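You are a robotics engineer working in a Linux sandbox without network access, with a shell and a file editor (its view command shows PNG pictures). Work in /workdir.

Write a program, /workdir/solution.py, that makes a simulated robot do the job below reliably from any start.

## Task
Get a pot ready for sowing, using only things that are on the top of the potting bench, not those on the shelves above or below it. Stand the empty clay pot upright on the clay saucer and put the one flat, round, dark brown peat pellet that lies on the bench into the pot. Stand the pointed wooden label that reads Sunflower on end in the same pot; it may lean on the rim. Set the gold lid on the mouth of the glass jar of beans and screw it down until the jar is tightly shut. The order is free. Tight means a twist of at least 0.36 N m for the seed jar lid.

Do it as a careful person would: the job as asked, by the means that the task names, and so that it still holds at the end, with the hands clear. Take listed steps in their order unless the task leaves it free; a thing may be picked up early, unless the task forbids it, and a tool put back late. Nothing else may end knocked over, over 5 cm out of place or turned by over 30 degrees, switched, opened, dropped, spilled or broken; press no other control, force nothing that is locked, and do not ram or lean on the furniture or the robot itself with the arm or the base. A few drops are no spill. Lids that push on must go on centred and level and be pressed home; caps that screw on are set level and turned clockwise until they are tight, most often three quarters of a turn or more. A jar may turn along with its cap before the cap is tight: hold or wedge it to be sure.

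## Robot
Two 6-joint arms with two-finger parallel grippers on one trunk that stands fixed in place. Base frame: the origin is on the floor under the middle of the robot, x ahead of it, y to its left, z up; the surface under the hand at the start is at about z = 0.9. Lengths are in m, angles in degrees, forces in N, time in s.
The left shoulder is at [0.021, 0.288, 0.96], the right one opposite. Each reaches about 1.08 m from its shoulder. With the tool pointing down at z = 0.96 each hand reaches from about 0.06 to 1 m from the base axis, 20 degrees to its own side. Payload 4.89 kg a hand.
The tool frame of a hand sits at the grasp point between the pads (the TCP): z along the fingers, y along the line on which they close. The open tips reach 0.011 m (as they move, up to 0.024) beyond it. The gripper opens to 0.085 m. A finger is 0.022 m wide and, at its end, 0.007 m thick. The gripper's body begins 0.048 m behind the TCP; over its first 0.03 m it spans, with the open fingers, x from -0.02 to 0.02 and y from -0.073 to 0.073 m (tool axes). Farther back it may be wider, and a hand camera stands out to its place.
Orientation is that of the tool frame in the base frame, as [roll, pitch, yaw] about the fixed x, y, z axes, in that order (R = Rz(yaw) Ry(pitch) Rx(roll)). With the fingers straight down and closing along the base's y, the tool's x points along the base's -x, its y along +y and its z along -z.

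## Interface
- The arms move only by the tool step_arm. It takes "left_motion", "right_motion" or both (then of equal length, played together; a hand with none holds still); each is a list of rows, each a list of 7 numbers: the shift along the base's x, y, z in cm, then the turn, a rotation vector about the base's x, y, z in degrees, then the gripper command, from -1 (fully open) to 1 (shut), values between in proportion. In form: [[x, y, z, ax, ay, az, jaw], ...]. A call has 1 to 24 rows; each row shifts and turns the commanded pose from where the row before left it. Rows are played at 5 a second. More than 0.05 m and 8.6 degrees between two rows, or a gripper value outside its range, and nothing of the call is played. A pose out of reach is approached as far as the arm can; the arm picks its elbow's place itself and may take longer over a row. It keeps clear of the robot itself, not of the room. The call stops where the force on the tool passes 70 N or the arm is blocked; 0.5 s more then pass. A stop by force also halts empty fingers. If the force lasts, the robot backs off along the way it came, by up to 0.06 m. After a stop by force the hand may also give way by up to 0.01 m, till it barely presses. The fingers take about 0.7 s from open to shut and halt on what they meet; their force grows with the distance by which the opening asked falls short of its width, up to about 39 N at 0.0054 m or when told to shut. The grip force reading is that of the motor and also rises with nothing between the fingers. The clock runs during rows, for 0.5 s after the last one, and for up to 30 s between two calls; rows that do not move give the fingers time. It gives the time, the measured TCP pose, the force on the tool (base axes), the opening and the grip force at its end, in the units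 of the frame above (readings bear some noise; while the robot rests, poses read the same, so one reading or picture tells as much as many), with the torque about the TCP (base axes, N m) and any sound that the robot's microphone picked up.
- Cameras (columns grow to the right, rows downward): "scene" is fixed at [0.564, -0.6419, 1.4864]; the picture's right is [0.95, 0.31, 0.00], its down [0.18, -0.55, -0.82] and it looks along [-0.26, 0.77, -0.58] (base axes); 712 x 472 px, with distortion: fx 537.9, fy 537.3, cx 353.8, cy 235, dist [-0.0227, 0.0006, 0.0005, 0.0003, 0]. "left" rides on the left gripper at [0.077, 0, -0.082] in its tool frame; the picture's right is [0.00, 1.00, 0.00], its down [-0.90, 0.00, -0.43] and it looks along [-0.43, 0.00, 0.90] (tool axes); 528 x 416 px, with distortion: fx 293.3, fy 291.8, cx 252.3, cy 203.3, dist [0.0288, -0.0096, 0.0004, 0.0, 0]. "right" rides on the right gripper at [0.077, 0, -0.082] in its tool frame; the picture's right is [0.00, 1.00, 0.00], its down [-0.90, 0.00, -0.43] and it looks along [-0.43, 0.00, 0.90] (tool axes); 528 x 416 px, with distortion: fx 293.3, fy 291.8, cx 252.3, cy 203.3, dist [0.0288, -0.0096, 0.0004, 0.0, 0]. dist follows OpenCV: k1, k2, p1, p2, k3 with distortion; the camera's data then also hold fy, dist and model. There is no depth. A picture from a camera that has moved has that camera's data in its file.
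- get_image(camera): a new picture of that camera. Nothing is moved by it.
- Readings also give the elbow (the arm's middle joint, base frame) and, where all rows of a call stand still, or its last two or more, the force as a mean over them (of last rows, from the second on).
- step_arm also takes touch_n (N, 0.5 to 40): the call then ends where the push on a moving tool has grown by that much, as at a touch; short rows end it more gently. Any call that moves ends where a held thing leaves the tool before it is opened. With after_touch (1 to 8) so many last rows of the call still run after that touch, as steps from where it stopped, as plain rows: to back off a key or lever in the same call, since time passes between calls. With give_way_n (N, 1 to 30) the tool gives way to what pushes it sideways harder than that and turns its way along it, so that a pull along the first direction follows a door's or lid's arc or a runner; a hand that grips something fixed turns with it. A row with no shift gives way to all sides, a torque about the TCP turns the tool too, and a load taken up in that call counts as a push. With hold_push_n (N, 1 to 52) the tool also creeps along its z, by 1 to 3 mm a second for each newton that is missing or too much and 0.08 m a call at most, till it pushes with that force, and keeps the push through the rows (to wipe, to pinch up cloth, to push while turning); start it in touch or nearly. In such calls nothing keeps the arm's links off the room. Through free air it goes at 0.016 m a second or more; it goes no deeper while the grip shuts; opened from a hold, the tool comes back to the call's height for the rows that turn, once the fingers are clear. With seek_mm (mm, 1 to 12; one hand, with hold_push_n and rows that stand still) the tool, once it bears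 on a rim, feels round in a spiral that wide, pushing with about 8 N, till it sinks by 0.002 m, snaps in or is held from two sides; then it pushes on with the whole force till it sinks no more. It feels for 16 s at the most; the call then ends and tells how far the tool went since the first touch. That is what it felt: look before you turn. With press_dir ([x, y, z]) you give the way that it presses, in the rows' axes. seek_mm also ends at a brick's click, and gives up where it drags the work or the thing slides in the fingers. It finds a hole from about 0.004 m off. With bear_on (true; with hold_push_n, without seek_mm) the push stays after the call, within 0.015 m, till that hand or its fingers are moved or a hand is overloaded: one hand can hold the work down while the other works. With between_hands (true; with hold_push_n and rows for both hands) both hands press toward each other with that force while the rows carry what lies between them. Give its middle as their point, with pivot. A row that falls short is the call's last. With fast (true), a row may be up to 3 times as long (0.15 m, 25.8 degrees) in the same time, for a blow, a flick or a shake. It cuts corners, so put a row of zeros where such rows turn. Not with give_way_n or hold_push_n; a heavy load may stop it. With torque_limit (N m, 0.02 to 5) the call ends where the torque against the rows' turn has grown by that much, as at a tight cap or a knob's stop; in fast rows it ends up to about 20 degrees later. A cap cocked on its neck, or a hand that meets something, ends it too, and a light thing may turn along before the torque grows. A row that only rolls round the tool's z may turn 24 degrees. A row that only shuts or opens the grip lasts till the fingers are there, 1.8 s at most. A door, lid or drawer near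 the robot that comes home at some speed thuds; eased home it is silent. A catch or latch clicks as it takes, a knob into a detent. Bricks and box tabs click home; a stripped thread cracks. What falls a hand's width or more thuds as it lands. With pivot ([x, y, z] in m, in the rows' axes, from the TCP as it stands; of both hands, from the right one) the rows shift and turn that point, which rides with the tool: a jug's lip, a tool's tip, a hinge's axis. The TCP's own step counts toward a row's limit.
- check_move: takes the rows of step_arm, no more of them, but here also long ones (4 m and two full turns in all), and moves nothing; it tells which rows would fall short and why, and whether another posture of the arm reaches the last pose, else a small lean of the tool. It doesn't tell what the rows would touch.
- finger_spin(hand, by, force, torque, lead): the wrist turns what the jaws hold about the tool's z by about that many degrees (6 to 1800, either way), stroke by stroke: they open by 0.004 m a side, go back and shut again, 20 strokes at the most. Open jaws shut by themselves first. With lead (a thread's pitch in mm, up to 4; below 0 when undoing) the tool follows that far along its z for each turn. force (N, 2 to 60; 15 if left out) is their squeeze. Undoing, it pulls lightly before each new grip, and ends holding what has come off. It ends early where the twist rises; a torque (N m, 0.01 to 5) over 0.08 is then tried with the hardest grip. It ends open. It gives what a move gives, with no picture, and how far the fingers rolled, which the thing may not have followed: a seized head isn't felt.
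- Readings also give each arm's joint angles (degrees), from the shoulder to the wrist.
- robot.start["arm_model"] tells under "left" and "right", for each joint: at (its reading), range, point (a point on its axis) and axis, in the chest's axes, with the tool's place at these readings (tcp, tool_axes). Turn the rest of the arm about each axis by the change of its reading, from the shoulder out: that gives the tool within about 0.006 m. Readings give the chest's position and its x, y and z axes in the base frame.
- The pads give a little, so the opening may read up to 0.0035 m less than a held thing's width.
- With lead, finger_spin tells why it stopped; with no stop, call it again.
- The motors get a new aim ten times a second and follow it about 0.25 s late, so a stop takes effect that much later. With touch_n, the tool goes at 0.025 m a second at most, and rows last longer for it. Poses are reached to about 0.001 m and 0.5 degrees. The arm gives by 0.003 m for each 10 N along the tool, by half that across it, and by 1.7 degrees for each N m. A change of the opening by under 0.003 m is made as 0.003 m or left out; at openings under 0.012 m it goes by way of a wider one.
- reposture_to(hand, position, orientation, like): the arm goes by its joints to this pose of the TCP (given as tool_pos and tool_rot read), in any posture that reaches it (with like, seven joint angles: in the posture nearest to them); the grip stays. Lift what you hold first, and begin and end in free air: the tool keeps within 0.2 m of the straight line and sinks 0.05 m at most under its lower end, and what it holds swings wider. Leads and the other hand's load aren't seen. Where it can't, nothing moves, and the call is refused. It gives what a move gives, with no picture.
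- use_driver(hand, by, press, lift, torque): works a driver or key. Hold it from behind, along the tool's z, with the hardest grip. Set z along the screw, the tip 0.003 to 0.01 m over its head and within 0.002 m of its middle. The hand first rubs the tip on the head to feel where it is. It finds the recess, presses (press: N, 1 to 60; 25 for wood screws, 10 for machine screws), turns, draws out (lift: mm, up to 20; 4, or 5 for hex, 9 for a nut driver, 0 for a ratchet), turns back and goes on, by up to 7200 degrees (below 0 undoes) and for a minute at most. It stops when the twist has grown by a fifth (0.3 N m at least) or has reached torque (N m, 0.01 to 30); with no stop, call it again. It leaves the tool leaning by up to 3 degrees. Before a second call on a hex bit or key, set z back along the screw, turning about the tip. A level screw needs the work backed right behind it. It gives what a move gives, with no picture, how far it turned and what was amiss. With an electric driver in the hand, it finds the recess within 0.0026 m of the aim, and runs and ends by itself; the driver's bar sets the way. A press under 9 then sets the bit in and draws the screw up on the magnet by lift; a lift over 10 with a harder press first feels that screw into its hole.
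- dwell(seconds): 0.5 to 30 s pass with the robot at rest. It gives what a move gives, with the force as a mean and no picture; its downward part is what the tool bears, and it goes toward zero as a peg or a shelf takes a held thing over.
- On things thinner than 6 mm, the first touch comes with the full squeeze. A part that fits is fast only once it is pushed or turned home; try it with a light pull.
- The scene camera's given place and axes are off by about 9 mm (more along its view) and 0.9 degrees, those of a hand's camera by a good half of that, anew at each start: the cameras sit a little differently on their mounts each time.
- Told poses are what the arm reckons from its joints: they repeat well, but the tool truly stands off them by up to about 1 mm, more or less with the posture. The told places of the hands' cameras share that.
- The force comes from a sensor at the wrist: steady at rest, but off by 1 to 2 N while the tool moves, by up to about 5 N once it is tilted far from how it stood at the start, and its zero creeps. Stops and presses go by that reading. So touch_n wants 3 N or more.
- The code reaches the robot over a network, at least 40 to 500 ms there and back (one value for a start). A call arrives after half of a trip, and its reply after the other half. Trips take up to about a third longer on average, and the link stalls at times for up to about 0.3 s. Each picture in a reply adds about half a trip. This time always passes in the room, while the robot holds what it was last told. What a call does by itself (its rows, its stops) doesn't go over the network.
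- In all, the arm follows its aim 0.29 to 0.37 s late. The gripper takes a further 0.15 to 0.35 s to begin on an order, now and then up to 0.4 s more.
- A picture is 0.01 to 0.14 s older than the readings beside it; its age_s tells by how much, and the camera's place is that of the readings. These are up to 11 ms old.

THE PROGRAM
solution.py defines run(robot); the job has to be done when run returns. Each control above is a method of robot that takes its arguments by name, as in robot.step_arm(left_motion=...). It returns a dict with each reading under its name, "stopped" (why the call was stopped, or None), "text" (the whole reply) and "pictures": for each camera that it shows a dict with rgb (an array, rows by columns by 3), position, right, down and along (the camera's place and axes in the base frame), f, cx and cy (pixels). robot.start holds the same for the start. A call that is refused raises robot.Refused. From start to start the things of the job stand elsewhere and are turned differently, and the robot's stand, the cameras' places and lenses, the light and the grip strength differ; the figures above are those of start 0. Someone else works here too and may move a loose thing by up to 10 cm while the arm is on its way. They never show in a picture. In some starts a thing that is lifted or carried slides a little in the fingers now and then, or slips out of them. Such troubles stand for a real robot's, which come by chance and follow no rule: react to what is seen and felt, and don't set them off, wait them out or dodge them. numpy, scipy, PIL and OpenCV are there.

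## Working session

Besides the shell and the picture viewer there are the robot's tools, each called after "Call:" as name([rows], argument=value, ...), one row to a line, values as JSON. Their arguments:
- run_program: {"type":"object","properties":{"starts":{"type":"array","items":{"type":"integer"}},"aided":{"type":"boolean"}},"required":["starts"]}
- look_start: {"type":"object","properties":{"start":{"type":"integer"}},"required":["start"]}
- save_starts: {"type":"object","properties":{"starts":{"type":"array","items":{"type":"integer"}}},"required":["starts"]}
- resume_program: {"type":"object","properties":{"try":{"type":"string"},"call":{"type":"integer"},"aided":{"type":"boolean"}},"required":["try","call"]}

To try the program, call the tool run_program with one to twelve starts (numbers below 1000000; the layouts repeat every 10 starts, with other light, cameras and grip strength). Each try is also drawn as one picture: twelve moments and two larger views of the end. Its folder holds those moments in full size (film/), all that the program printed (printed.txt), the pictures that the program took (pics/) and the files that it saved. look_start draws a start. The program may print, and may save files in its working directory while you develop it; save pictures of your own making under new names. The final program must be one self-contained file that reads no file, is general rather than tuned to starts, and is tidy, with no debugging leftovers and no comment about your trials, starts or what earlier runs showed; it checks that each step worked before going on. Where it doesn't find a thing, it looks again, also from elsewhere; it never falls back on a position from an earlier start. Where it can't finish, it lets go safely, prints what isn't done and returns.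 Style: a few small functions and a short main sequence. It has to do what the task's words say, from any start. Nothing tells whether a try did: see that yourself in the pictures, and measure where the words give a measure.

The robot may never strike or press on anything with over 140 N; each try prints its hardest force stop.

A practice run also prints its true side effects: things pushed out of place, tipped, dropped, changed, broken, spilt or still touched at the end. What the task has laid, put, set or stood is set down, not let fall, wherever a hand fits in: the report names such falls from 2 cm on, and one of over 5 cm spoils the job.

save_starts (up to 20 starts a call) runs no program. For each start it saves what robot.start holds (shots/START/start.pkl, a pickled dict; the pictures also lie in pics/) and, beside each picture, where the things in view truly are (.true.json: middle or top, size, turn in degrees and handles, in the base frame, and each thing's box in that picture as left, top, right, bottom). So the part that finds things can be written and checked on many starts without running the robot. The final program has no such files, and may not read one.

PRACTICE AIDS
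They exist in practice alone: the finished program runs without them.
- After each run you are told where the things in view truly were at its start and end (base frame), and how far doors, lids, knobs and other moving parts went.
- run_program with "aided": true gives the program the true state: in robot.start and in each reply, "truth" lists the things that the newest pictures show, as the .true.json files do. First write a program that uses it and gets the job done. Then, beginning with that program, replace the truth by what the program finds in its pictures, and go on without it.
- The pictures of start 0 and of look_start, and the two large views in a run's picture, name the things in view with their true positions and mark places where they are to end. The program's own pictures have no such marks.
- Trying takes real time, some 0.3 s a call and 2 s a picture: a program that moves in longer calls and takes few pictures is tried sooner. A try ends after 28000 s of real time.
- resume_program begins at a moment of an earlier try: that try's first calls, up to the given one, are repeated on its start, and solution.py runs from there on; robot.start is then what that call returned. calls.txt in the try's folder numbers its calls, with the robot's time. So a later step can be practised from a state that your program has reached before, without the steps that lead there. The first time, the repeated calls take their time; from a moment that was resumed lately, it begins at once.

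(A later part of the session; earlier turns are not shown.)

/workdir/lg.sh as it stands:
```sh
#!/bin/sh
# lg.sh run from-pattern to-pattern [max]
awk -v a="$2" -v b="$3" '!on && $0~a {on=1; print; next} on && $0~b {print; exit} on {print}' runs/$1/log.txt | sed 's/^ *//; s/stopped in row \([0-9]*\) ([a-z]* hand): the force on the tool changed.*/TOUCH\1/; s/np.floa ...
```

Call:
run_program(starts=[20,21,22,23,24,25,26,27,28,29], aided=true)

```text
start 20: the program ran to its end; ended at 390 s after 234 calls; force stops 0; side effects: none; picture: runs/016_start20/film.png
truly, at the start (base frame, m): clay pot middle [0.355, -0.059, 0.937], turned -105.0 degrees; clay saucer middle [0.583, -0.063, 0.907], turned 156.0 degrees; peat pellet middle [0.458, 0.039, 0.904], turned -153.0 degrees; plant label middle [0.401, -0.202, 0.901], turned -90.0 degrees; seed jar middle [0.547, 0.082, 0.944], turned -62.0 degrees; seed jar lid middle [0.45, 0.25, 0.906], turned -180.0 degrees; peat pellet middle [0.774, 0.108, 1.364], turned -90.0 degrees; garden trowel middle [0.478, -0.38, 0.913], turned -172.0 degrees; heat mat dial middle [0.712, 0.258, 0.94], turned to -60.0 degrees (shut -60.0, open 60.0); spider plant middle [0.789, -0.173, 0.975], turned -180.0 degrees; seedling tray middle [0.46, 0.47, 0.934], turned -180.0 degrees
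truly, at the end (base frame, m): clay pot middle [0.582, -0.063, 0.942], turned -109.0 degrees; clay saucer middle [0.583, -0.063, 0.907], turned 156.0 degrees; plant label middle [0.595, -0.064, 0.959], turned 8.0 degrees; seed jar middle [0.547, 0.082, 0.944], turned -62.0 degrees; garden trowel middle [0.478, -0.38, 0.913], turned -172.0 degrees; seedling tray middle [0.46, 0.47, 0.934], turned -180.0 degrees; seed pouch middle [0.43, -0.58, 0.901], its own corners [[0.467, -0.512, 0.9], [0.382, -0.519, 0.9], [0.393, -0.648, 0.9], [0.478, -0.641, 0.9]], 100% lying open; hand brush middle [0.52, -0.67, 0.939], turned -180.0 degrees; seed jar lid middle [0.547, 0.082, 0.985], turned -3.0 degrees
truly, parts that move: heat mat dial turns from -60 (shut) to 60 (open) degrees: -60 at the start, -60 to -60 on the way, -60 at the end; bag sealer press arm turns from -32 (shut) to 0 (open) degrees: -32 at the start, -32 to -32 on the way, -32 at the end
Setback: stopped in row 12 (right hand): the held thing left the tool; the commanded pose is now the measured one
Done.
calls 234 pics 48 real 601 cpu 27

start 21: the program ran to its end; ended at 378 s after 206 calls; force stops 1, the hardest at 266 N; side effects: clay pot is still touched; picture: runs/016_start21/film.png
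truly, at the start (base frame, m): clay pot middle [0.319, -0.152, 0.937], turned -49.0 degrees; clay saucer middle [0.678, 0.051, 0.907], turned -108.0 degrees; peat pellet middle [0.601, -0.06, 0.904], turned -12.0 degrees; plant label middle [0.556, -0.304, 0.901], turned 149.0 degrees; seed jar middle [0.461, -0.095, 0.944], turned 11.0 degrees; seed jar lid middle [0.4, 0.2, 0.906], turned -180.0 degrees; heat mat dial middle [0.662, 0.208, 0.94], turned to -60.0 degrees (shut -60.0, open 60.0); garden trowel middle [0.428, -0.43, 0.913], turned -172.0 degrees; spider plant middle [0.739, -0.223, 0.975], turned -180.0 degrees; bag sealer press arm middle [0.654, -0.6, 1.065], turned to -32.0 degrees (shut -32.0, open 0.0); heat mat middle [0.68, 0.348, 0.916], turned -90.0 degrees; seedling tray middle [0.41, 0.42, 0.934], turned -180.0 degrees; bag sealer middle [0.66, -0.54, 0.945], turned 180.0 degrees; heat mat plug middle [0.89, 0.15, 1.1], turned -90.0 degrees
truly, at the end (base frame, m): clay pot middle [0.671, 0.086, 0.945], turned -27.0 degrees; clay saucer middle [0.689, 0.091, 0.907], turned -131.0 degrees; plant label middle [0.679, 0.082, 0.962], turned -30.0 degrees; heat mat cord middle [0.856, 0.163, 0.954]; heat mat middle [0.68, 0.348, 0.916], turned -90.0 degrees; seedling tray middle [0.41, 0.42, 0.934], turned -180.0 degrees; heat mat plug middle [0.89, 0.15, 1.1], turned -90.0 degrees; seed jar lid middle [0.461, -0.093, 0.985], turned -102.0 degrees; spider plant middle [0.739, -0.223, 0.975], turned -180.0 degrees
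truly, parts that move: heat mat dial turns from -60 (shut) to 60 (open) degrees: -60 at the start, -60 to -60 on the way, -60 at the end; bag sealer press arm turns from -32 (shut) to 0 (open) degrees: -32 at the start, -32 to -32 on the way, -32 at the end
Setback: the pellet is not in the pot
^^^^^^^^^^^^^^^^^^^^^^^^^^^^^^^^^^^^^^^^
  File "solution.py", line 510, in glide
    stopped = self.move(goal, pace)
  File "solution.py", line 506, in move
    return self.play(np.hstack([np.diff(poses[:, :3], axis=0), spins]), **options)
           ~~~~~~~~~^^^^^^^^^^^^^^^^^^^^^^^^^^^^^^^^^^^^^^^^^^^^^^^^^^^^^^^^^^^^^^
  File "solution.py", line 490, in play
    self.reply = self.robot.step_arm(**{f"{self.side}_motion": rows[first:first + 24]}, **options)
                 ~~~~~~~~~~~~~~~~~~~^^^^^^^^^^^^^^^^^^^^^^^^^^^^^^^^^^^^^^^^^^^^^^^^^^^^^^^^^^^^^^
  File "solution.py", line 1189, in step_arm
    r = s.r.step_arm(**k); _ST['n'] += 1
    return self._answer()
           ~~~~~~~~~~~~^^
Refused: row 1 steps farther than a row can; nothing moved

calls 205 pics 40 real 595 cpu 22

start 22: the program ran to its end; ended at 361 s after 199 calls; force stops 0; side effects: none; picture: runs/016_start22/film.png
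truly, at the start (base frame, m): clay pot middle [0.406, 0.022, 0.937], turned -81.0 degrees; clay saucer middle [0.649, 0.083, 0.907], turned 159.0 degrees; peat pellet middle [0.512, -0.067, 0.904], turned 32.0 degrees; plant label middle [0.394, -0.173, 0.901], turned -180.0 degrees; seed jar middle [0.358, 0.221, 0.944], turned 130.0 degrees; garden trowel middle [0.478, -0.33, 0.913], turned -172.0 degrees; bag sealer press arm middle [0.704, -0.5, 1.065], turned to -32.0 degrees (shut -32.0, open 0.0); seed jar lid middle [0.45, 0.3, 0.906], turned 180.0 degrees; peat pellet middle [0.774, 0.158, 1.364], turned -90.0 degrees; seedling tray middle [0.46, 0.52, 0.934], turned 180.0 degrees; seed chest sunflower drawer middle [0.522, -0.671, 1.23], slid to -0.0 (shut 0.0, open 0.125); seed chest cornflower drawer middle [0.522, -0.671, 1.158], slid to 0.0 (shut 0.0, open 0.125); heat mat dial middle [0.712, 0.308, 0.94], turned to -60.0 degrees (shut -60.0, open 60.0); seed chest chili drawer middle [0.418, -0.671, 1.23], slid to 0.0 (shut 0.0, open 0.125); peat pellet middle [0.782, 0.109, 1.364], turned -94.0 degrees; seed chest radish drawer middle [0.418, -0.671, 1.158], slid to 0.0 (shut 0.0, open 0.125)
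truly, at the end (base frame, m): clay pot middle [0.65, 0.082, 0.942], turned -80.0 degrees; clay saucer middle [0.649, 0.083, 0.907], turned 159.0 degrees; plant label middle [0.663, 0.088, 0.961], turned 25.0 degrees; seed jar middle [0.359, 0.221, 0.944], turned 129.0 degrees; seed jar lid middle [0.359, 0.221, 0.985], turned 115.0 degrees; seed chest thyme drawer middle [0.314, -0.671, 1.158], slid to 0.0 (shut 0.0, open 0.125); garden trowel middle [0.478, -0.33, 0.913], turned -172.0 degrees; seed chest cosmos drawer middle [0.314, -0.671, 1.23], slid to -0.0 (shut 0.0, open 0.125); seed chest radish drawer middle [0.418, -0.671, 1.158], slid to 0.0 (shut 0.0, open 0.125); seed chest chili drawer middle [0.418, -0.671, 1.23], slid to 0.0 (shut 0.0, open 0.125); seedling tray middle [0.46, 0.52, 0.934], turned 180.0 degrees; seed packet middle [0.314, -0.702, 1.151], turned 179.0 degrees; seed pouch middle [0.43, -0.53, 0.901], its own corners [[0.467, -0.462, 0.9], [0.382, -0.469, 0.9], [0.393, -0.598, 0.9], [0.478, -0.591, 0.9]], 100% lying open; seed chest cornflower drawer middle [0.522, -0.671, 1.158], slid to 0.0 (shut 0.0, open 0.125); seed chest sunflower drawer middle [0.522, -0.671, 1.23], slid to -0.0 (shut 0.0, open 0.125); hand brush middle [0.52, -0.62, 0.939], turned 180.0 degrees
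truly, parts that move: bag sealer press arm turns from -32 (shut) to 0 (open) degrees: -32 at the start, -32 to -32 on the way, -32 at the end; seed chest sunflower drawer slides from 0 (shut) to 125 (open) mm: -0 at the start, -0 to -0 on the way, -0 at the end; seed chest cornflower drawer slides from 0 (shut) to 125 (open) mm: 0 at the start, 0 to 0 on the way, 0 at the end; heat mat dial turns from -60 (shut) to 60 (open) degrees: -60 at the start, -60 to -60 on the way, -60 at the end; seed chest chili drawer slides from 0 (shut) to 125 (open) mm: 0 at the start, 0 to 0 on the way, 0 at the end; seed chest radish drawer slides from 0 (shut) to 125 (open) mm: 0 at the start, 0 to 0 on the way, 0 at the end; seed chest thyme drawer slides from 0 (shut) to 125 (open) mm: 0 at the start, 0 to 0 on the way, 0 at the end; seed chest cosmos drawer slides from 0 (shut) to 125 (open) mm: -0 at the start, -0 to -0 on the way, -0 at the end
Done.
calls 199 pics 39 real 579 cpu 21

start 23: the program ran to its end; ended at 340 s after 207 calls; force stops 0; side effects: none; picture: runs/016_start23/film.png
truly, at the start (base frame, m): clay pot middle [0.414, -0.109, 0.937], turned 147.0 degrees; clay saucer middle [0.633, -0.019, 0.907], turned -17.0 degrees; peat pellet middle [0.482, -0.212, 0.904], turned -131.0 degrees; plant label middle [0.574, -0.244, 0.901], turned -110.0 degrees; seed jar middle [0.485, 0.026, 0.944], turned -142.0 degrees; seed jar lid middle [0.5, 0.25, 0.906], turned 180.0 degrees; garden trowel middle [0.527, -0.381, 0.913], turned -172.0 degrees; plant label middle [0.818, -0.221, 1.361], turned -91.0 degrees
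truly, at the end (base frame, m): clay pot middle [0.634, -0.02, 0.942], turned 150.0 degrees; clay saucer middle [0.633, -0.019, 0.907], turned -17.0 degrees; plant label middle [0.647, -0.019, 0.958], turned 23.0 degrees; seed jar middle [0.485, 0.026, 0.944], turned -141.0 degrees; garden trowel middle [0.527, -0.381, 0.913], turned -172.0 degrees; seedling tray middle [0.51, 0.47, 0.934], turned 180.0 degrees; seed chest thyme drawer middle [0.364, -0.722, 1.158], slid to 0.0 (shut 0.0, open 0.125); seed chest cosmos drawer middle [0.364, -0.722, 1.23], slid to -0.0 (shut 0.0, open 0.125); seed pouch middle [0.48, -0.58, 0.901], its own corners [[0.516, -0.512, 0.9], [0.432, -0.519, 0.9], [0.443, -0.649, 0.9], [0.528, -0.641, 0.9]], 100% lying open; seed chest radish drawer middle [0.468, -0.722, 1.158], slid to 0.0 (shut 0.0, open 0.125); seed chest lavender drawer middle [0.364, -0.722, 1.302], slid to -0.0 (shut 0.0, open 0.125); seed chest chili drawer middle [0.468, -0.722, 1.23], slid to 0.0 (shut 0.0, open 0.125); seed chest marigold drawer middle [0.468, -0.722, 1.302], slid to -0.0 (shut 0.0, open 0.125); hand brush middle [0.569, -0.67, 0.939], turned 180.0 degrees; seed chest cornflower drawer middle [0.572, -0.722, 1.158], slid to 0.0 (shut 0.0, open 0.125); seed chest sunflower drawer middle [0.572, -0.722, 1.23], slid to -0.0 (shut 0.0, open 0.125)
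truly, parts that move: seed chest thyme drawer slides from 0 (shut) to 125 (open) mm: 0 at the start, 0 to 0 on the way, 0 at the end; seed chest cosmos drawer slides from 0 (shut) to 125 (open) mm: -0 at the start, -0 to -0 on the way, -0 at the end; seed chest radish drawer slides from 0 (shut) to 125 (open) mm: 0 at the start, 0 to 0 on the way, 0 at the end; seed chest lavender drawer slides from 0 (shut) to 125 (open) mm: -0 at the start, -0 to -0 on the way, -0 at the end; seed chest chili drawer slides from 0 (shut) to 125 (open) mm: 0 at the start, 0 to 0 on the way, 0 at the end; seed chest marigold drawer slides from 0 (shut) to 125 (open) mm: -0 at the start, -0 to -0 on the way, -0 at the end; seed chest cornflower drawer slides from 0 (shut) to 125 (open) mm: 0 at the start, 0 to 0 on the way, 0 at the end; heat mat dial turns from -60 (shut) to 60 (open) degrees: -60 at the start, -60 to -60 on the way, -60 at the end
Done.
calls 207 pics 39 real 537 cpu 22

start 24: the program ran to its end; ended at 500 s after 266 calls; force stops 0; side effects: none; picture: runs/016_start24/film.png
truly, at the start (base frame, m): clay pot middle [0.351, -0.097, 0.937], turned -2.0 degrees; clay saucer middle [0.596, -0.189, 0.907], turned 29.0 degrees; peat pellet middle [0.381, -0.175, 0.904], turned -76.0 degrees; plant label middle [0.376, -0.326, 0.901], turned 177.0 degrees; seed jar middle [0.519, -0.017, 0.944], turned 128.0 degrees; seed jar lid middle [0.45, 0.2, 0.906], turned -180.0 degrees; garden trowel middle [0.478, -0.43, 0.913], turned -172.0 degrees; heat mat dial middle [0.712, 0.208, 0.94], turned to -60.0 degrees (shut -60.0, open 60.0); seedling tray middle [0.46, 0.42, 0.934], turned -180.0 degrees; bag sealer press arm middle [0.704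, -0.6, 1.065], turned to -32.0 degrees (shut -32.0, open 0.0); heat mat middle [0.73, 0.348, 0.916], turned -90.0 degrees
truly, at the end (base frame, m): clay pot middle [0.596, -0.187, 0.942], turned 60.0 degrees; clay saucer middle [0.596, -0.189, 0.907], turned 29.0 degrees; plant label middle [0.612, -0.196, 0.963], turned 16.0 degrees; seed jar middle [0.519, -0.017, 0.944], turned 128.0 degrees; garden trowel middle [0.478, -0.43, 0.913], turned -172.0 degrees; seedling tray middle [0.46, 0.42, 0.934], turned -180.0 degrees; seed pouch middle [0.43, -0.63, 0.901], its own corners [[0.467, -0.562, 0.9], [0.382, -0.569, 0.9], [0.393, -0.698, 0.9], [0.478, -0.691, 0.9]], 100% lying open; hand brush middle [0.52, -0.72, 0.939], turned -180.0 degrees
truly, parts that move: heat mat dial turns from -60 (shut) to 60 (open) degrees: -60 at the start, -60 to -60 on the way, -60 at the end; bag sealer press arm turns from -32 (shut) to 0 (open) degrees: -32 at the start, -32 to -32 on the way, -32 at the end
Setback: stopped in row 4 (right hand): the held thing left the tool; the commanded pose is now the measured one
Setback: the pot is no longer where it was stood
Setback: the label is not in the hand
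Done.
calls 266 pics 56 real 724 cpu 24

start 25: the program ran to its end; ended at 364 s after 198 calls; force stops 0; side effects: none; picture: runs/016_start25/film.png
truly, at the start (base frame, m): clay pot middle [0.394, -0.115, 0.937], turned -115.0 degrees; clay saucer middle [0.592, -0.043, 0.907], turned 3.0 degrees; peat pellet middle [0.467, 0.079, 0.904], turned -149.0 degrees; plant label middle [0.388, -0.222, 0.901], turned 136.0 degrees; seed jar middle [0.559, 0.086, 0.944], turned 109.0 degrees; seed jar lid middle [0.45, 0.25, 0.906], turned -180.0 degrees; seedling tray middle [0.46, 0.47, 0.934], turned -180.0 degrees; heat mat dial middle [0.712, 0.258, 0.94], turned to -60.0 degrees (shut -60.0, open 60.0); garden trowel middle [0.478, -0.38, 0.913], turned -172.0 degrees
truly, at the end (base frame, m): clay pot middle [0.588, -0.043, 0.942], turned -118.0 degrees; clay saucer middle [0.592, -0.043, 0.907], turned 3.0 degrees; plant label middle [0.602, -0.039, 0.961], turned 15.0 degrees; seed jar middle [0.559, 0.087, 0.944], turned 110.0 degrees; garden trowel middle [0.478, -0.38, 0.913], turned -172.0 degrees; seedling tray middle [0.46, 0.47, 0.934], turned -180.0 degrees; seed pouch middle [0.43, -0.58, 0.901], its own corners [[0.467, -0.512, 0.9], [0.382, -0.519, 0.9], [0.393, -0.648, 0.9], [0.478, -0.641, 0.9]], 100% lying open; hand brush middle [0.52, -0.67, 0.939], turned -180.0 degrees; seed jar lid middle [0.559, 0.087, 0.985], turned -84.0 degrees
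truly, parts that move: heat mat dial turns from -60 (shut) to 60 (open) degrees: -60 at the start, -60 to -60 on the way, -60 at the end; bag sealer press arm turns from -32 (shut) to 0 (open) degrees: -32 at the start, -32 to -32 on the way, -32 at the end
Done.
calls 198 pics 39 real 572 cpu 22

start 26: the program ran to its end; ended at 320 s after 196 calls; force stops 0; side effects: none; picture: runs/016_start26/film.png
truly, at the start (base frame, m): clay pot middle [0.395, -0.245, 0.937], turned -134.0 degrees; clay saucer middle [0.41, 0.038, 0.907], turned 81.0 degrees; peat pellet middle [0.583, -0.199, 0.904], turned 142.0 degrees; plant label middle [0.641, -0.284, 0.901], turned 88.0 degrees; seed jar middle [0.582, 0.135, 0.944], turned 107.0 degrees; seed jar lid middle [0.45, 0.25, 0.906], turned 180.0 degrees; garden trowel middle [0.477, -0.381, 0.913], turned -172.0 degrees; peat pellet middle [0.772, 0.01, 1.364], turned -92.0 degrees; peat pellet middle [0.774, 0.108, 1.364], turned -90.0 degrees; peat pellet middle [0.782, 0.059, 1.364], turned -94.0 degrees
truly, at the end (base frame, m): clay saucer middle [0.41, 0.038, 0.907], turned 81.0 degrees; seed jar middle [0.583, 0.135, 0.944], turned 107.0 degrees; garden trowel middle [0.477, -0.381, 0.913], turned -172.0 degrees; seedling tray middle [0.46, 0.47, 0.934], turned 180.0 degrees; seed chest thyme drawer middle [0.314, -0.722, 1.158], slid to 0.0 (shut 0.0, open 0.125); seed pouch middle [0.43, -0.58, 0.901], its own corners [[0.466, -0.512, 0.9], [0.382, -0.519, 0.9], [0.393, -0.649, 0.9], [0.478, -0.641, 0.9]], 100% lying open; seed chest cosmos drawer middle [0.314, -0.722, 1.23], slid to -0.0 (shut 0.0, open 0.125); hand brush middle [0.519, -0.67, 0.939], turned 180.0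 degrees; seed jar lid middle [0.583, 0.135, 0.985], turned -159.0 degrees; bag sealer press arm middle [0.704, -0.55, 1.065], turned to -32.0 degrees (shut -32.0, open 0.0)
truly, parts that move: seed chest thyme drawer slides from 0 (shut) to 125 (open) mm: 0 at the start, 0 to 0 on the way, 0 at the end; seed chest cosmos drawer slides from 0 (shut) to 125 (open) mm: -0 at the start, -0 to -0 on the way, -0 at the end; seed chest radish drawer slides from 0 (shut) to 125 (open) mm: 0 at the start, 0 to 0 on the way, 0 at the end; seed chest chili drawer slides from 0 (shut) to 125 (open) mm: 0 at the start, 0 to 0 on the way, 0 at the end; bag sealer press arm turns from -32 (shut) to 0 (open) degrees: -32 at the start, -32 to -32 on the way, -32 at the end; heat mat dial turns from -60 (shut) to 60 (open) degrees: -60 at the start, -60 to -60 on the way, -60 at the end; seed chest parsley drawer slides from 0 (shut) to 125 (open) mm: 0 at the start, 0 to 0 on the way, 0 at the end; seed chest lettuce drawer slides from 0 (shut) to 125 (open) mm: 0 at the start, 0 to 0 on the way, 0 at the end
Done.
calls 196 pics 39 real 499 cpu 22

start 27: the program ran to its end; ended at 809 s after 510 calls; force stops 0; side effects: clay pot tipped; picture: runs/016_start27/film.png
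truly, at the start (base frame, m): clay pot middle [0.485, 0.014, 0.937], turned 160.0 degrees; clay saucer middle [0.62, -0.03, 0.907], turned 180.0 degrees; peat pellet middle [0.385, -0.2, 0.904], turned -119.0 degrees; plant label middle [0.494, -0.152, 0.901], turned 71.0 degrees; seed jar middle [0.652, 0.165, 0.944], turned -50.0 degrees; plant label middle [0.768, -0.171, 1.361], turned -91.0 degrees; seed jar lid middle [0.45, 0.3, 0.906], turned 180.0 degrees; peat pellet middle [0.774, 0.158, 1.364], turned -90.0 degrees; peat pellet middle [0.782, 0.109, 1.364], turned -94.0 degrees; peat pellet middle [0.772, 0.06, 1.364], turned -92.0 degrees; plant label middle [0.804, -0.171, 1.361], turned -87.0 degrees; garden trowel middle [0.477, -0.331, 0.913], turned -172.0 degrees; plant label middle [0.836, -0.171, 1.361], turned -89.0 degrees; plant label middle [0.797, -0.29, 1.361], turned -93.0 degrees; peat pellet middle [0.826, 0.158, 1.364], turned -89.0 degrees; peat pellet middle [0.831, 0.109, 1.364], turned -93.0 degrees
truly, at the end (base frame, m): clay pot middle [0.683, 0.087, 0.932], turned 118.0 degrees; clay saucer middle [0.62, -0.03, 0.907], turned -180.0 degrees; plant label middle [0.494, -0.152, 0.901], turned 71.0 degrees; seed jar middle [0.653, 0.166, 0.944], turned -48.0 degrees; garden trowel middle [0.477, -0.331, 0.913], turned -172.0 degrees; seedling tray middle [0.46, 0.52, 0.934], turned 180.0 degrees; seed pouch middle [0.43, -0.53, 0.901], its own corners [[0.466, -0.462, 0.9], [0.382, -0.469, 0.9], [0.393, -0.599, 0.9], [0.478, -0.591, 0.9]], 100% lying open; hand brush middle [0.519, -0.62, 0.939], turned 180.0 degrees; seed jar lid middle [0.653, 0.166, 0.985], turned 7.0 degrees; heat mat dial middle [0.712, 0.308, 0.94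], turned to -60.0 degrees (shut -60.0, open 60.0); bag sealer middle [0.71, -0.44, 0.945], turned 180.0 degrees
truly, parts that move: heat mat dial turns from -60 (shut) to 60 (open) degrees: -60 at the start, -60 to -60 on the way, -60 at the end; bag sealer press arm turns from -32 (shut) to 0 (open) degrees: -32 at the start, -32 to -32 on the way, -32 at the end
Setback: the pellet is not in the hand
Setback: the pot is not to be seen
Setback: the pot was not found
Setback: the pot was not found
Setback: the pot was not found
Setback: the pot was not found
Not in place: pellet, label.
calls 510 pics 176 real 1272 cpu 52

start 28: the program ran to its end; ended at 676 s after 382 calls; force stops 0; side effects: none; picture: runs/016_start28/film.png
truly, at the start (base frame, m): clay pot middle [0.44, -0.197, 0.937], turned 122.0 degrees; clay saucer middle [0.643, -0.198, 0.907], turned -9.0 degrees; peat pellet middle [0.595, -0.066, 0.904], turned -96.0 degrees; plant label middle [0.535, -0.239, 0.901], turned -82.0 degrees; seed jar middle [0.71, 0.093, 0.944], turned 107.0 degrees; seed jar lid middle [0.5, 0.25, 0.906], turned -180.0 degrees; garden trowel middle [0.528, -0.38, 0.913], turned -172.0 degrees; plant label middle [0.818, -0.221, 1.361], turned -91.0 degrees; bag sealer press arm middle [0.754, -0.55, 1.065], turned to -32.0 degrees (shut -32.0, open 0.0); heat mat dial middle [0.762, 0.258, 0.94], turned to -60.0 degrees (shut -60.0, open 60.0); plant label middle [0.854, -0.221, 1.361], turned -87.0 degrees; seed pouch middle [0.48, -0.58, 0.901], its own corners [[0.517, -0.512, 0.9], [0.432, -0.519, 0.9], [0.443, -0.648, 0.9], [0.528, -0.641, 0.9]], 100% lying open; plant label middle [0.886, -0.221, 1.361], turned -89.0 degrees
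truly, at the end (base frame, m): clay pot middle [0.641, -0.196, 0.942], turned 99.0 degrees; clay saucer middle [0.643, -0.198, 0.907], turned -9.0 degrees; peat pellet middle [0.641, -0.196, 0.915], turned -129.0 degrees; plant label middle [0.572, -0.193, 0.901], turned -91.0 degrees; seed jar middle [0.71, 0.093, 0.944], turned 108.0 degrees; garden trowel middle [0.528, -0.38, 0.913], turned -172.0 degrees; seedling tray middle [0.51, 0.47, 0.934], turned -180.0 degrees; seed pouch middle [0.48, -0.58, 0.901], its own corners [[0.517, -0.512, 0.9], [0.432, -0.519, 0.9], [0.443, -0.648, 0.9], [0.528, -0.641, 0.9]], 100% lying open; hand brush middle [0.57, -0.67, 0.939], turned -180.0 degrees
truly, parts that move: bag sealer press arm turns from -32 (shut) to 0 (open) degrees: -32 at the start, -32 to -32 on the way, -32 at the end; heat mat dial turns from -60 (shut) to 60 (open) degrees: -60 at the start, -60 to -60 on the way, -60 at the end
Setback: the pot is not to be seen
Setback: the pellet was not found
Setback: the pellet was not found
Setback: no room to take the label
Setback: no room to take the label
Not in place: label.
calls 382 pics 114 real 979 cpu 37

start 29: the program ran to its end; ended at 387 s after 217 calls; force stops 0; side effects: none; picture: runs/016_start29/film.png
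truly, at the start (base frame, m): clay pot middle [0.419, -0.111, 0.937], turned 23.0 degrees; clay saucer middle [0.577, -0.174, 0.907], turned -16.0 degrees; peat pellet middle [0.544, -0.026, 0.904], turned 71.0 degrees; plant label middle [0.582, -0.328, 0.901], turned -17.0 degrees; seed jar middle [0.756, 0.086, 0.944], turned 175.0 degrees; seed jar lid middle [0.45, 0.2, 0.906], turned -180.0 degrees; heat mat dial middle [0.712, 0.208, 0.94], turned to -60.0 degrees (shut -60.0, open 60.0); seedling tray middle [0.46, 0.42, 0.934], turned -180.0 degrees; peat pellet middle [0.774, 0.058, 1.364], turned -90.0 degrees; heat mat middle [0.73, 0.348, 0.916], turned -90.0 degrees; peat pellet middle [0.782, 0.009, 1.364], turned -94.0 degrees; peat pellet middle [0.826, 0.058, 1.364], turned -89.0 degrees; peat pellet middle [0.772, -0.039, 1.364], turned -92.0 degrees; seed packet middle [0.891, 0.199, 1.363], turned -87.0 degrees; seed packet middle [0.891, 0.199, 1.369], turned -91.0 degrees; peat pellet middle [0.831, 0.009, 1.364], turned -93.0 degrees
truly, at the end (base frame, m): clay pot middle [0.576, -0.176, 0.942], turned 29.0 degrees; clay saucer middle [0.577, -0.174, 0.907], turned -16.0 degrees; peat pellet middle [0.576, -0.176, 0.915], turned 69.0 degrees; plant label middle [0.59, -0.171, 0.961], turned 8.0 degrees; seed jar middle [0.756, 0.086, 0.944], turned 175.0 degrees; seedling tray middle [0.46, 0.42, 0.934], turned -180.0 degrees; garden trowel middle [0.478, -0.43, 0.913], turned -172.0 degrees; seed pouch middle [0.43, -0.63, 0.901], its own corners [[0.467, -0.562, 0.9], [0.382, -0.569, 0.9], [0.393, -0.698, 0.9], [0.478, -0.691, 0.9]], 100% lying open; hand brush middle [0.52, -0.72, 0.939], turned -180.0 degrees
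truly, parts that move: heat mat dial turns from -60 (shut) to 60 (open) degrees: -60 at the start, -60 to -60 on the way, -60 at the end; bag sealer press arm turns from -32 (shut) to 0 (open) degrees: -32 at the start, -32 to -32 on the way, -32 at the end
Setback: the fingers met something on their way round the jar
Done.
calls 217 pics 41 real 585 cpu 25
```

```bash
cd /workdir && grep -n "Setback\|^> \|70 N\|stopped in" runs/016_start21/log.txt | grep -v "force on the tool changed" | cut -c1-220 | head -30; W=200 ./lg.sh 016_start21 "> stand_label" "zzz" 70 | tail -32
```

```text
1:> search ['jar', 'label', 'lid', 'pellet', 'pot', 'saucer']
21:> calibrate ('lid', 'saucer', 'pellet')
47:> calibrate ('label', 'saucer', 'pellet')
75:> stand_pot
161:> drop_pellet
229:    ! Setback the pellet is not in the pot
230:  ! Setback the pellet is not in the pot
231:> let_go
232:> let_go
233:> check_contents pellet
242:> shut_jar
298:    #134 t233 l n5 {'hold_push_n': 8, 'seek_mm': 5} [ 0.461  -0.0929  1.0047] [10.1  0. ] w 0.0577 F [-0.3, -0.3, 1.8] Tz -0.02 stopped in row 5 (left hand): it sank and bears again, or is held from two sides; the co
389:> stand_label
438:  #204 t373 r n1  [0.6985 0.0448 1.0407] [-30.4  65.3] w 0.0787 F [16.6, 6.1, -18.8] Tz -0.5 stopped in row 1 (right hand): the force on the tool passed its limit at 266 N (the readings are from after the stop); the 
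= seen label [0.5572 -0.3041 0.9 328.6697] fit 1.00 seen 1.00 err [1.2 -0.1]
#191 t338 r n1 [0.5576 -0.3043 0.9644] [-79.9 0.1] w 0.0295 F [0.2, 0.0, 0.1] Tz 0.01 
#192 t344 r n24 [0.5387 -0.2925 0.9569] [72.5 0.2] w 0.0295 F [0.2, -0.2, 0.2] Tz 0.0 
#193 t347 r n12 [0.5293 -0.2863 0.9539] [148.7 0.2] w 0.0295 F [0.6, -0.2, 0.0] Tz 0.0 
#194 t348 r n1 [0.526 -0.2852 0.9286] [148.7 0.1] w 0.0295 F [0.5, -0.2, 0.4] Tz 0.01 
#195 t351 r n10 {'touch_n': 4.0} [0.526 -0.2852 0.9234] [148.7 0.1] w 0.0295 F [0.0, 0.0, 0.9] Tz -0.01 TOUCH9
> close_on label
#196 t352 r n1 [0.5259 -0.2854 0.9241] [148.7 0.] w 0.018 F [-0.6, -1.1, 2.0] Tz -0.02 
* label (0.556, -0.304, 0.9, 148.0, 0)
#197 t354 r n3 [0.5261 -0.286 0.9438] [148.7 0.1] w 0.018 F [0.1, -0.2, -0.7] Tz -0.01 
* label (0.556, -0.304, 0.92, 149.0, 0)
#198 t357 r n7 [0.5772 -0.1441 0.9425] [113.2 8.6] w 0.018 F [0.0, 0.1, -0.3] Tz 0.01 
* label (0.59, -0.173, 0.905, 113.0, 9)
#199 t360 r n13 [0.6232 -0.047 1.0729] [38. 42.9] w 0.018 F [0.5, 1.9, -3.4] Tz -0.1 
* label (0.615, -0.053, 0.994, 38.0, 43)
#200 t364 r n12 [0.6946 0.0366 1.0915] [-30.1 75.] w 0.018 F [2.0, 0.8, -1.8] Tz -0.21 
* label (0.706, 0.031, 0.998, -31.0, 75)
#201 t368 r n17 {'touch_n': 3.0} [0.6947 0.0368 1.0131] [-30.1 75.] w 0.018 F [2.7, 1.3, 0.1] Tz -0.27 TOUCH17
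* label (0.706, 0.03, 0.92, -31.0, 75)
> release [(0.7120970701539939), (0.026681008638723323), 0.92, 0.0]
#202 t370 r n1 [0.6953 0.0373 1.0131] [-30.1 75.] w 0.0403 F [2.5, 0.9, -1.5] Tz -0.26 
* label (0.697, 0.037, 0.915, -33.0, 50)
#203 t371 r n5 [0.6701 0.0514 1.0151] [-30.1 75.] w 0.0403 F [2.6, 1.0, -2.0] Tz -0.28 right hand out of reach, approached as far as the arm can: row 3 (row 3: the arm would meet the robot's body; sho
#204 t373 r n1 [0.6985 0.0448 1.0407] [-30.4 65.3] w 0.0787 F [16.6, 6.1, -18.8] Tz -0.5 stopped in row 1 (right hand): the force on the tool passed its limit at 266 N (the readings are from after the
> check_contents label
> look_into_pot
> locate pot (-12.0, 0.058)
#205 t378 r n5 [0.6904 0.0392 0.9763] [-40. 38.6] w 0.0853 F [1.5, -0.8, 1.0] Tz -0.04 
* pot (0.671, 0.086, 0.901, -27.0, 8)
* saucer (0.689, 0.091, 0.9, -131.0, 0)
* pellet (0.675, 0.084, 0.912, 9.0, 8)
* label (0.679, 0.082, 0.914, -30.0, 59)
```

```bash
cd /workdir && W=130 ./lg.sh 016_start21 "> check_contents pellet" "> shut_jar" 24;  W=130 ./lg.sh 016_start27 "> close_on pellet" "> search" 50
```

```text
> check_contents pellet
> look_into_pot
> locate pot (-12.0, 0.058)
#104 t176 r n2 [0.6778 0.1093 1.0221] [90.4 -12.1] w 0.0849 F [0.3, -1.2, 0.5] Tz -0.03 
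#105 image 28
> notice pot
= seen pot [0.6854 0.0424 0.905 0.] fit 0.87 seen 1.00 err [0.4 1.4]
#106 t178 r n1 [0.6853 0.101 1.0221] [90.4 -12.1] w 0.0849 F [0.4, -1.0, 0.7] Tz -0.02 
#107 image 29
> notice pot
= seen pot [0.6852 0.0421 0.905 0.] fit 1.00 seen 1.00 err [0.2 1.1]
= seen pot [0.6852 0.0421 0.905 0.] fit 1.00 seen 1.00 err [0.2 1.1]
= seen pot [0.6852 0.0421 0.905 0.] fit 1.00 seen 1.00 err [0.2 1.1]
! Setback the pellet is not in the pot
! Setback the pellet is not in the pot
> let_go
> let_go
> check_contents pellet
> look_into_pot
> locate pot (-12.0, 0.058)
#108 t181 r n5 [0.656 0.0923 1.022] [120.5 -12.1] w 0.0849 F [0.6, -0.7, 0.6] Tz -0.01 
#109 image 30
> notice pot
= seen pot [0.6851 0.0419 0.905 0.] fit 1.00 seen 1.00 err [0.1 0.9]
> close_on pellet
#89 t138 r n1 [0.3848 -0.2 0.925] [39.7 -0.1] w 0.0291 F [0.0, -0.8, 0.1] Tz 0.01 
! Setback the pellet is not in the hand
! Setback the pellet is not in the hand
> let_go
> release [(0.3848), (-0.2), 0.9, 0.0]
#90 t140 r n1 [0.3848 -0.2 0.925] [39.7 -0.1] w 0.0603 F [0.3, -0.6, 0.7] Tz 0.0 
#91 t142 r n7 [0.3847 -0.2002 1.0218] [39.7 -0.1] w 0.0603 F [0.4, 0.0, -0.8] Tz -0.01 
#92 t143 r n1 [0.3846 -0.2002 1.0219] [39.2 -0.1] w 0.0852 F [0.8, -0.2, -0.4] Tz 0.0 
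> let_go
> check_contents pellet
> look_into_pot
> locate pot (-12.0, 0.058)
#93 t146 r n8 [0.6639 0.0099 1.0215] [39.8 -12.1] w 0.0852 F [-1.0, -0.6, -0.9] Tz 0.01 
#94 image 27
> notice pot
= seen pot [0.6195 -0.027 0.905 0.] fit 1.00 seen 1.00 err [0.5 2.]
= seen pot [0.6195 -0.027 0.905 0.] fit 1.00 seen 1.00 err [0.5 2.]
= seen pot [0.6195 -0.027 0.905 0.] fit 1.00 seen 1.00 err [0.5 2.]
! Setback the pellet is not in the pot
> search ['pellet']
```

```bash
cd /workdir && sed -n 437,438p runs/016_start21/log.txt | cut -c1-420; grep -n "^ *\(203\|204\)" runs/016_start21/calls.txt | cut -c1-600; W=140 ./lg.sh 016_start21 "> close_on pellet" "> check_contents" 40 | grep -v "^>\|^="; W=140 ./lg.sh 016_start27 "> search ..pellet" "is not to be seen" 70 | grep -v "^> notice\|image"
```

```text
  #203 t371 r n5  [0.6701 0.0514 1.0151] [-30.1  75. ] w 0.0403 F [2.6, 1.0, -2.0] Tz -0.28  right hand out of reach, approached as far as the arm can: row 3 (row 3: the arm would meet the robot's body; short by 0.013 m and 0.0 degrees)
  #204 t373 r n1  [0.6985 0.0448 1.0407] [-30.4  65.3] w 0.0787 F [16.6, 6.1, -18.8] Tz -0.5 stopped in row 1 (right hand): the force on the tool passed its limit at 266 N (the readings are from after the stop); the command
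203:203 371.2 s step_arm
204:204 373.0 s step_arm
#91 t156 r n1 [0.6017 -0.06 0.9243] [90.1 0.1] w 0.0387 F [0.5, 0.0, 0.5] Tz 0.01 
* pellet (0.602, -0.06, 0.9, -13.0, 0)
#92 t157 r n3 [0.6014 -0.0597 0.944] [90.1 0.1] w 0.0387 F [0.9, -0.3, -0.7] Tz -0.01 
* pellet (0.601, -0.06, 0.92, -13.0, 0)
#93 t159 r n4 [0.5654 0.0266 0.9487] [91.1 -4.8] w 0.0387 F [0.3, -1.0, 0.5] Tz 0.0 
* pellet (0.565, 0.025, 0.923, -12.0, 5)
#94 t161 r n5 [0.6082 0.0818 1.024] [113.3 0.1] w 0.0387 F [-0.1, -0.2, 0.2] Tz -0.01 
* pellet (0.608, 0.082, 1.0, 11.0, 0)
#95 t163 r n5 [0.6779 0.109 1.0217] [90.1 -11.8] w 0.0387 F [0.4, -1.1, 0.6] Tz -0.01 
* pellet (0.678, 0.105, 0.993, -12.0, 12)
#96 image 27
* pellet (0.678, 0.104, 0.993, -12.0, 12)
#97 t165 r n2 [0.6796 0.0899 1.0244] [91.1 -3.5] w 0.0387 F [0.0, 0.0, 0.0] Tz 0.0 
* pellet (0.68, 0.088, 0.999, -12.0, 4)
#98 t167 r n2 [0.6792 0.0626 1.0226] [92.4 -1.] w 0.0387 F [0.4, 0.0, 0.4] Tz 0.0 
* pellet (0.679, 0.062, 0.998, -10.0, 1)
#99 t168 r n1 [0.6775 0.0517 1.0218] [90.5 -0.] w 0.0387 F [0.2, 0.3, 0.0] Tz 0.0 
* pellet (0.677, 0.051, 0.998, -12.0, 0)
#100 t170 r n7 {'touch_n': 3.0} [0.6778 0.0513 0.9956] [90.5 -0.] w 0.0387 F [0.2, 0.1, 0.3] Tz -0.01 
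* pellet (0.678, 0.051, 0.971, -12.0, 0)
#101 t172 r n1 [0.6778 0.0513 0.9956] [90.5 -0.] w 0.0453 F [0.2, -0.2, 0.4] Tz -0.01 
* pot (0.678, 0.05, 0.905, -50.0, 0)
* pellet (0.678, 0.051, 0.911, -18.0, 0)
#102 t173 r n2 [0.6776 0.0512 1.0217] [90.5 -0.] w 0.045 F [0.2, -0.2, -2.2] Tz -0.01 
* pot (0.677, 0.05, 0.931, -50.0, 0)
* pellet (0.678, 0.051, 0.937, -18.0, 0)
#103 t175 r n1 [0.6776 0.0512 1.0215] [91. -0.] w 0.0849 F [0.6, -0.5, -0.5] Tz -0.01 
* pot (0.685, 0.041, 0.905, -41.0, 0)
* saucer (0.679, 0.05, 0.9, -108.0, 0)
* pellet (0.685, 0.042, 0.911, -6.0, 0)
> search ['pellet']
#95 t149 r n6 [0.556 -0.1088 1.0326] [6.2 -0.5] w 0.0852 F [0.2, 0.0, -0.2] Tz 0.01 
#96 t151 r n6 [0.4191 -0.2728 1.1047] [-9. 0.2] w 0.0852 F [0.7, -0.1, 0.1] Tz 0.0 
#97 t152 r n4 [0.3398 -0.4 1.16] [-0.3 0.1] w 0.0852 F [0.5, 0.2, -0.3] Tz 0.02 
#98 t154 l n3 [0.3788 0.3184 1.1692] [-0.1 0.1] w 0.0852 F [-0.6, 0.2, -0.3] Tz 0.01 
#100 t157 l n4 [0.5386 0.2994 1.1695] [-0.1 0.1] w 0.0852 F [-0.8, -0.6, -0.6] Tz 0.01 
#102 t160 l n6 [0.5391 0.04 1.169] [-0.1 0.1] w 0.0852 F [-0.8, 0.5, -0.9] Tz -0.01 
#104 t162 l n4 [0.3788 0.0399 1.1691] [-0. 0.2] w 0.0852 F [-0.6, -0.1, -0.6] Tz 0.0 
#106 t165 l n9 [0.3392 0.3994 1.1599] [-0.1 0.2] w 0.0852 F [-0.4, 0.3, -1.0] Tz 0.01 
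#107 t166 r n3 [0.38 -0.32 1.1697] [-0.3 0.] w 0.0852 F [0.5, -0.6, -0.2] Tz 0.01 
#109 t168 r n4 [0.5404 -0.2998 1.1694] [-0.3 0.] w 0.0852 F [-0.1, -0.6, -0.3] Tz 0.0 
#111 t171 r n6 [0.5405 -0.0412 1.1705] [-0.3 0.1] w 0.0852 F [0.4, -0.5, -0.1] Tz 0.01 
#113 t174 r n4 [0.3811 -0.0398 1.1703] [-0.3 0.] w 0.0852 F [0.3, -0.5, 0.0] Tz 0.0 
= {'lid': array([0.448 , 0.2984, 0.9 , 0.]), 'jar': array([0.645 , 0.1625, 0.9 , 0.]), 'label': array([0.4959, -0.1567, 0.9 , 251.1403]), 's
> drop_pellet
> reach_for pellet
> locate pellet (0.0, 0.0)
#115 t177 r n13 [0.3571 -0.2441 1.0218] [-80.2 -0.2] w 0.0852 F [0.3, -0.5, -0.5] Tz -0.01 
= seen pellet [0.3564 -0.2441 0.9 0.] fit 1.00 seen 1.00 err [0.4 0.9]
= seen pellet [0.3564 -0.2441 0.9 0.] fit 1.00 seen 1.00 err [0.4 0.9]
> locate pellet (0.0, 0.0)
#117 t180 r n7 [0.3577 -0.2442 0.9649] [-40.2 -0.2] w 0.0852 F [1.1, -0.2, 0.5] Tz 0.01 
= seen pellet [0.3556 -0.2437 0.9 0.] fit 1.00 seen 1.00 err [-0.4 1.3]
= seen pellet [0.3556 -0.2437 0.9 0.] fit 1.00 seen 1.00 err [-0.4 1.3]
#119 t182 r n1 [0.3569 -0.2443 0.9648] [-40.1 -0.1] w 0.0603 F [0.8, -0.6, -0.1] Tz 0.0 
#120 t183 r n1 [0.356 -0.2446 0.9529] [-40.1 -0.1] w 0.0603 F [1.0, 0.1, 0.2] Tz 0.01 
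#121 t185 r n8 {'touch_n': 4.0} [0.3566 -0.2444 0.9247] [-40.1 -0.1] w 0.0603 F [-0.2, -0.3, 0.0] Tz 0.01 
> close_on pellet
#122 t187 r n1 [0.3566 -0.2444 0.9249] [-40.1 -0.1] w 0.0393 F [0.1, 0.2, 0.6] Tz 0.02 
* pellet (0.356, -0.244, 0.9, -118.0, 0)
#123 t188 r n3 [0.3569 -0.2441 0.945] [-40.1 -0.1] w 0.0393 F [0.4, -0.3, -1.0] Tz 0.0 
* pellet (0.356, -0.244, 0.92, -118.0, 0)
> look_into_pot
> locate pot (-12.0, 0.058)
#124 t191 r n7 [0.4846 -0.1571 0.9509] [-36.9 -4.6] w 0.0393 F [0.0, -0.5, -0.3] Tz 0.01 
* pellet (0.483, -0.156, 0.924, -115.0, 5)
#125 t193 r n7 [0.6227 -0.0866 1.0249] [-48. -12.1] w 0.0393 F [0.2, -0.3, 0.3] Tz -0.01 
* pellet (0.62, -0.084, 0.996, -126.0, 12)
#126 t194 r n3 [0.6703 -0.0561 1.0216] [-30.3 -12.1] w 0.0393 F [-0.4, -0.5, -0.1] Tz -0.02 
* pellet (0.666, -0.054, 0.992, -108.0, 12)
= seen pot [0.6198 -0.0277 0.905 0.] fit 1.00 seen 0.89 err [0.8 1.3]
= seen pot [0.6198 -0.0277 0.905 0.] fit 1.00 seen 0.89 err [0.8 1.3]
= seen pot [0.6198 -0.0277 0.905 0.] fit 1.00 seen 0.89 err [0.8 1.3]
#128 t196 r n2 [0.6444 -0.0467 1.0272] [-37.7 -8.1] w 0.0393 F [0.9, -0.1, 0.3] Tz 0.01 
* pellet (0.642, -0.045, 0.999, -115.0, 8)
#129 t197 r n1 [0.6324 -0.0372 1.0268] [-40.7 -3.4] w 0.0393 F [-0.2, -0.5, 0.1] Tz 0.0 
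* pellet (0.631, -0.037, 1.001, -118.0, 3)
#130 t198 r n2 [0.6205 -0.0281 1.0228] [-50. -0.] w 0.0393 F [0.6, -0.2, -0.4] Tz 0.01 
* pellet (0.62, -0.028, 0.998, -128.0, 0)
#131 t200 r n7 {'touch_n': 3.0} [0.6208 -0.0277 0.9963] [-50. 0.] w 0.0393 F [0.8, -0.1, 0.5] Tz 0.02 
* pellet (0.621, -0.028, 0.971, -128.0, 0)
> release [(0.6198168052537005), (-0.027732469130448745), 0.911, 0.0]
#132 t202 r n1 [0.6208 -0.0277 0.9963] [-50. 0.] w 0.0456 F [0.7, 0.1, 0.1] Tz 0.02 
* pot (0.621, -0.028, 0.905, 160.0, 0)
* pellet (0.622, -0.03, 0.911, -118.0, 0)
#133 t203 r n2 [0.6218 -0.0273 1.0223] [-50. 0.] w 0.0453 F [0.5, -0.2, -2.2] Tz -0.01 
```

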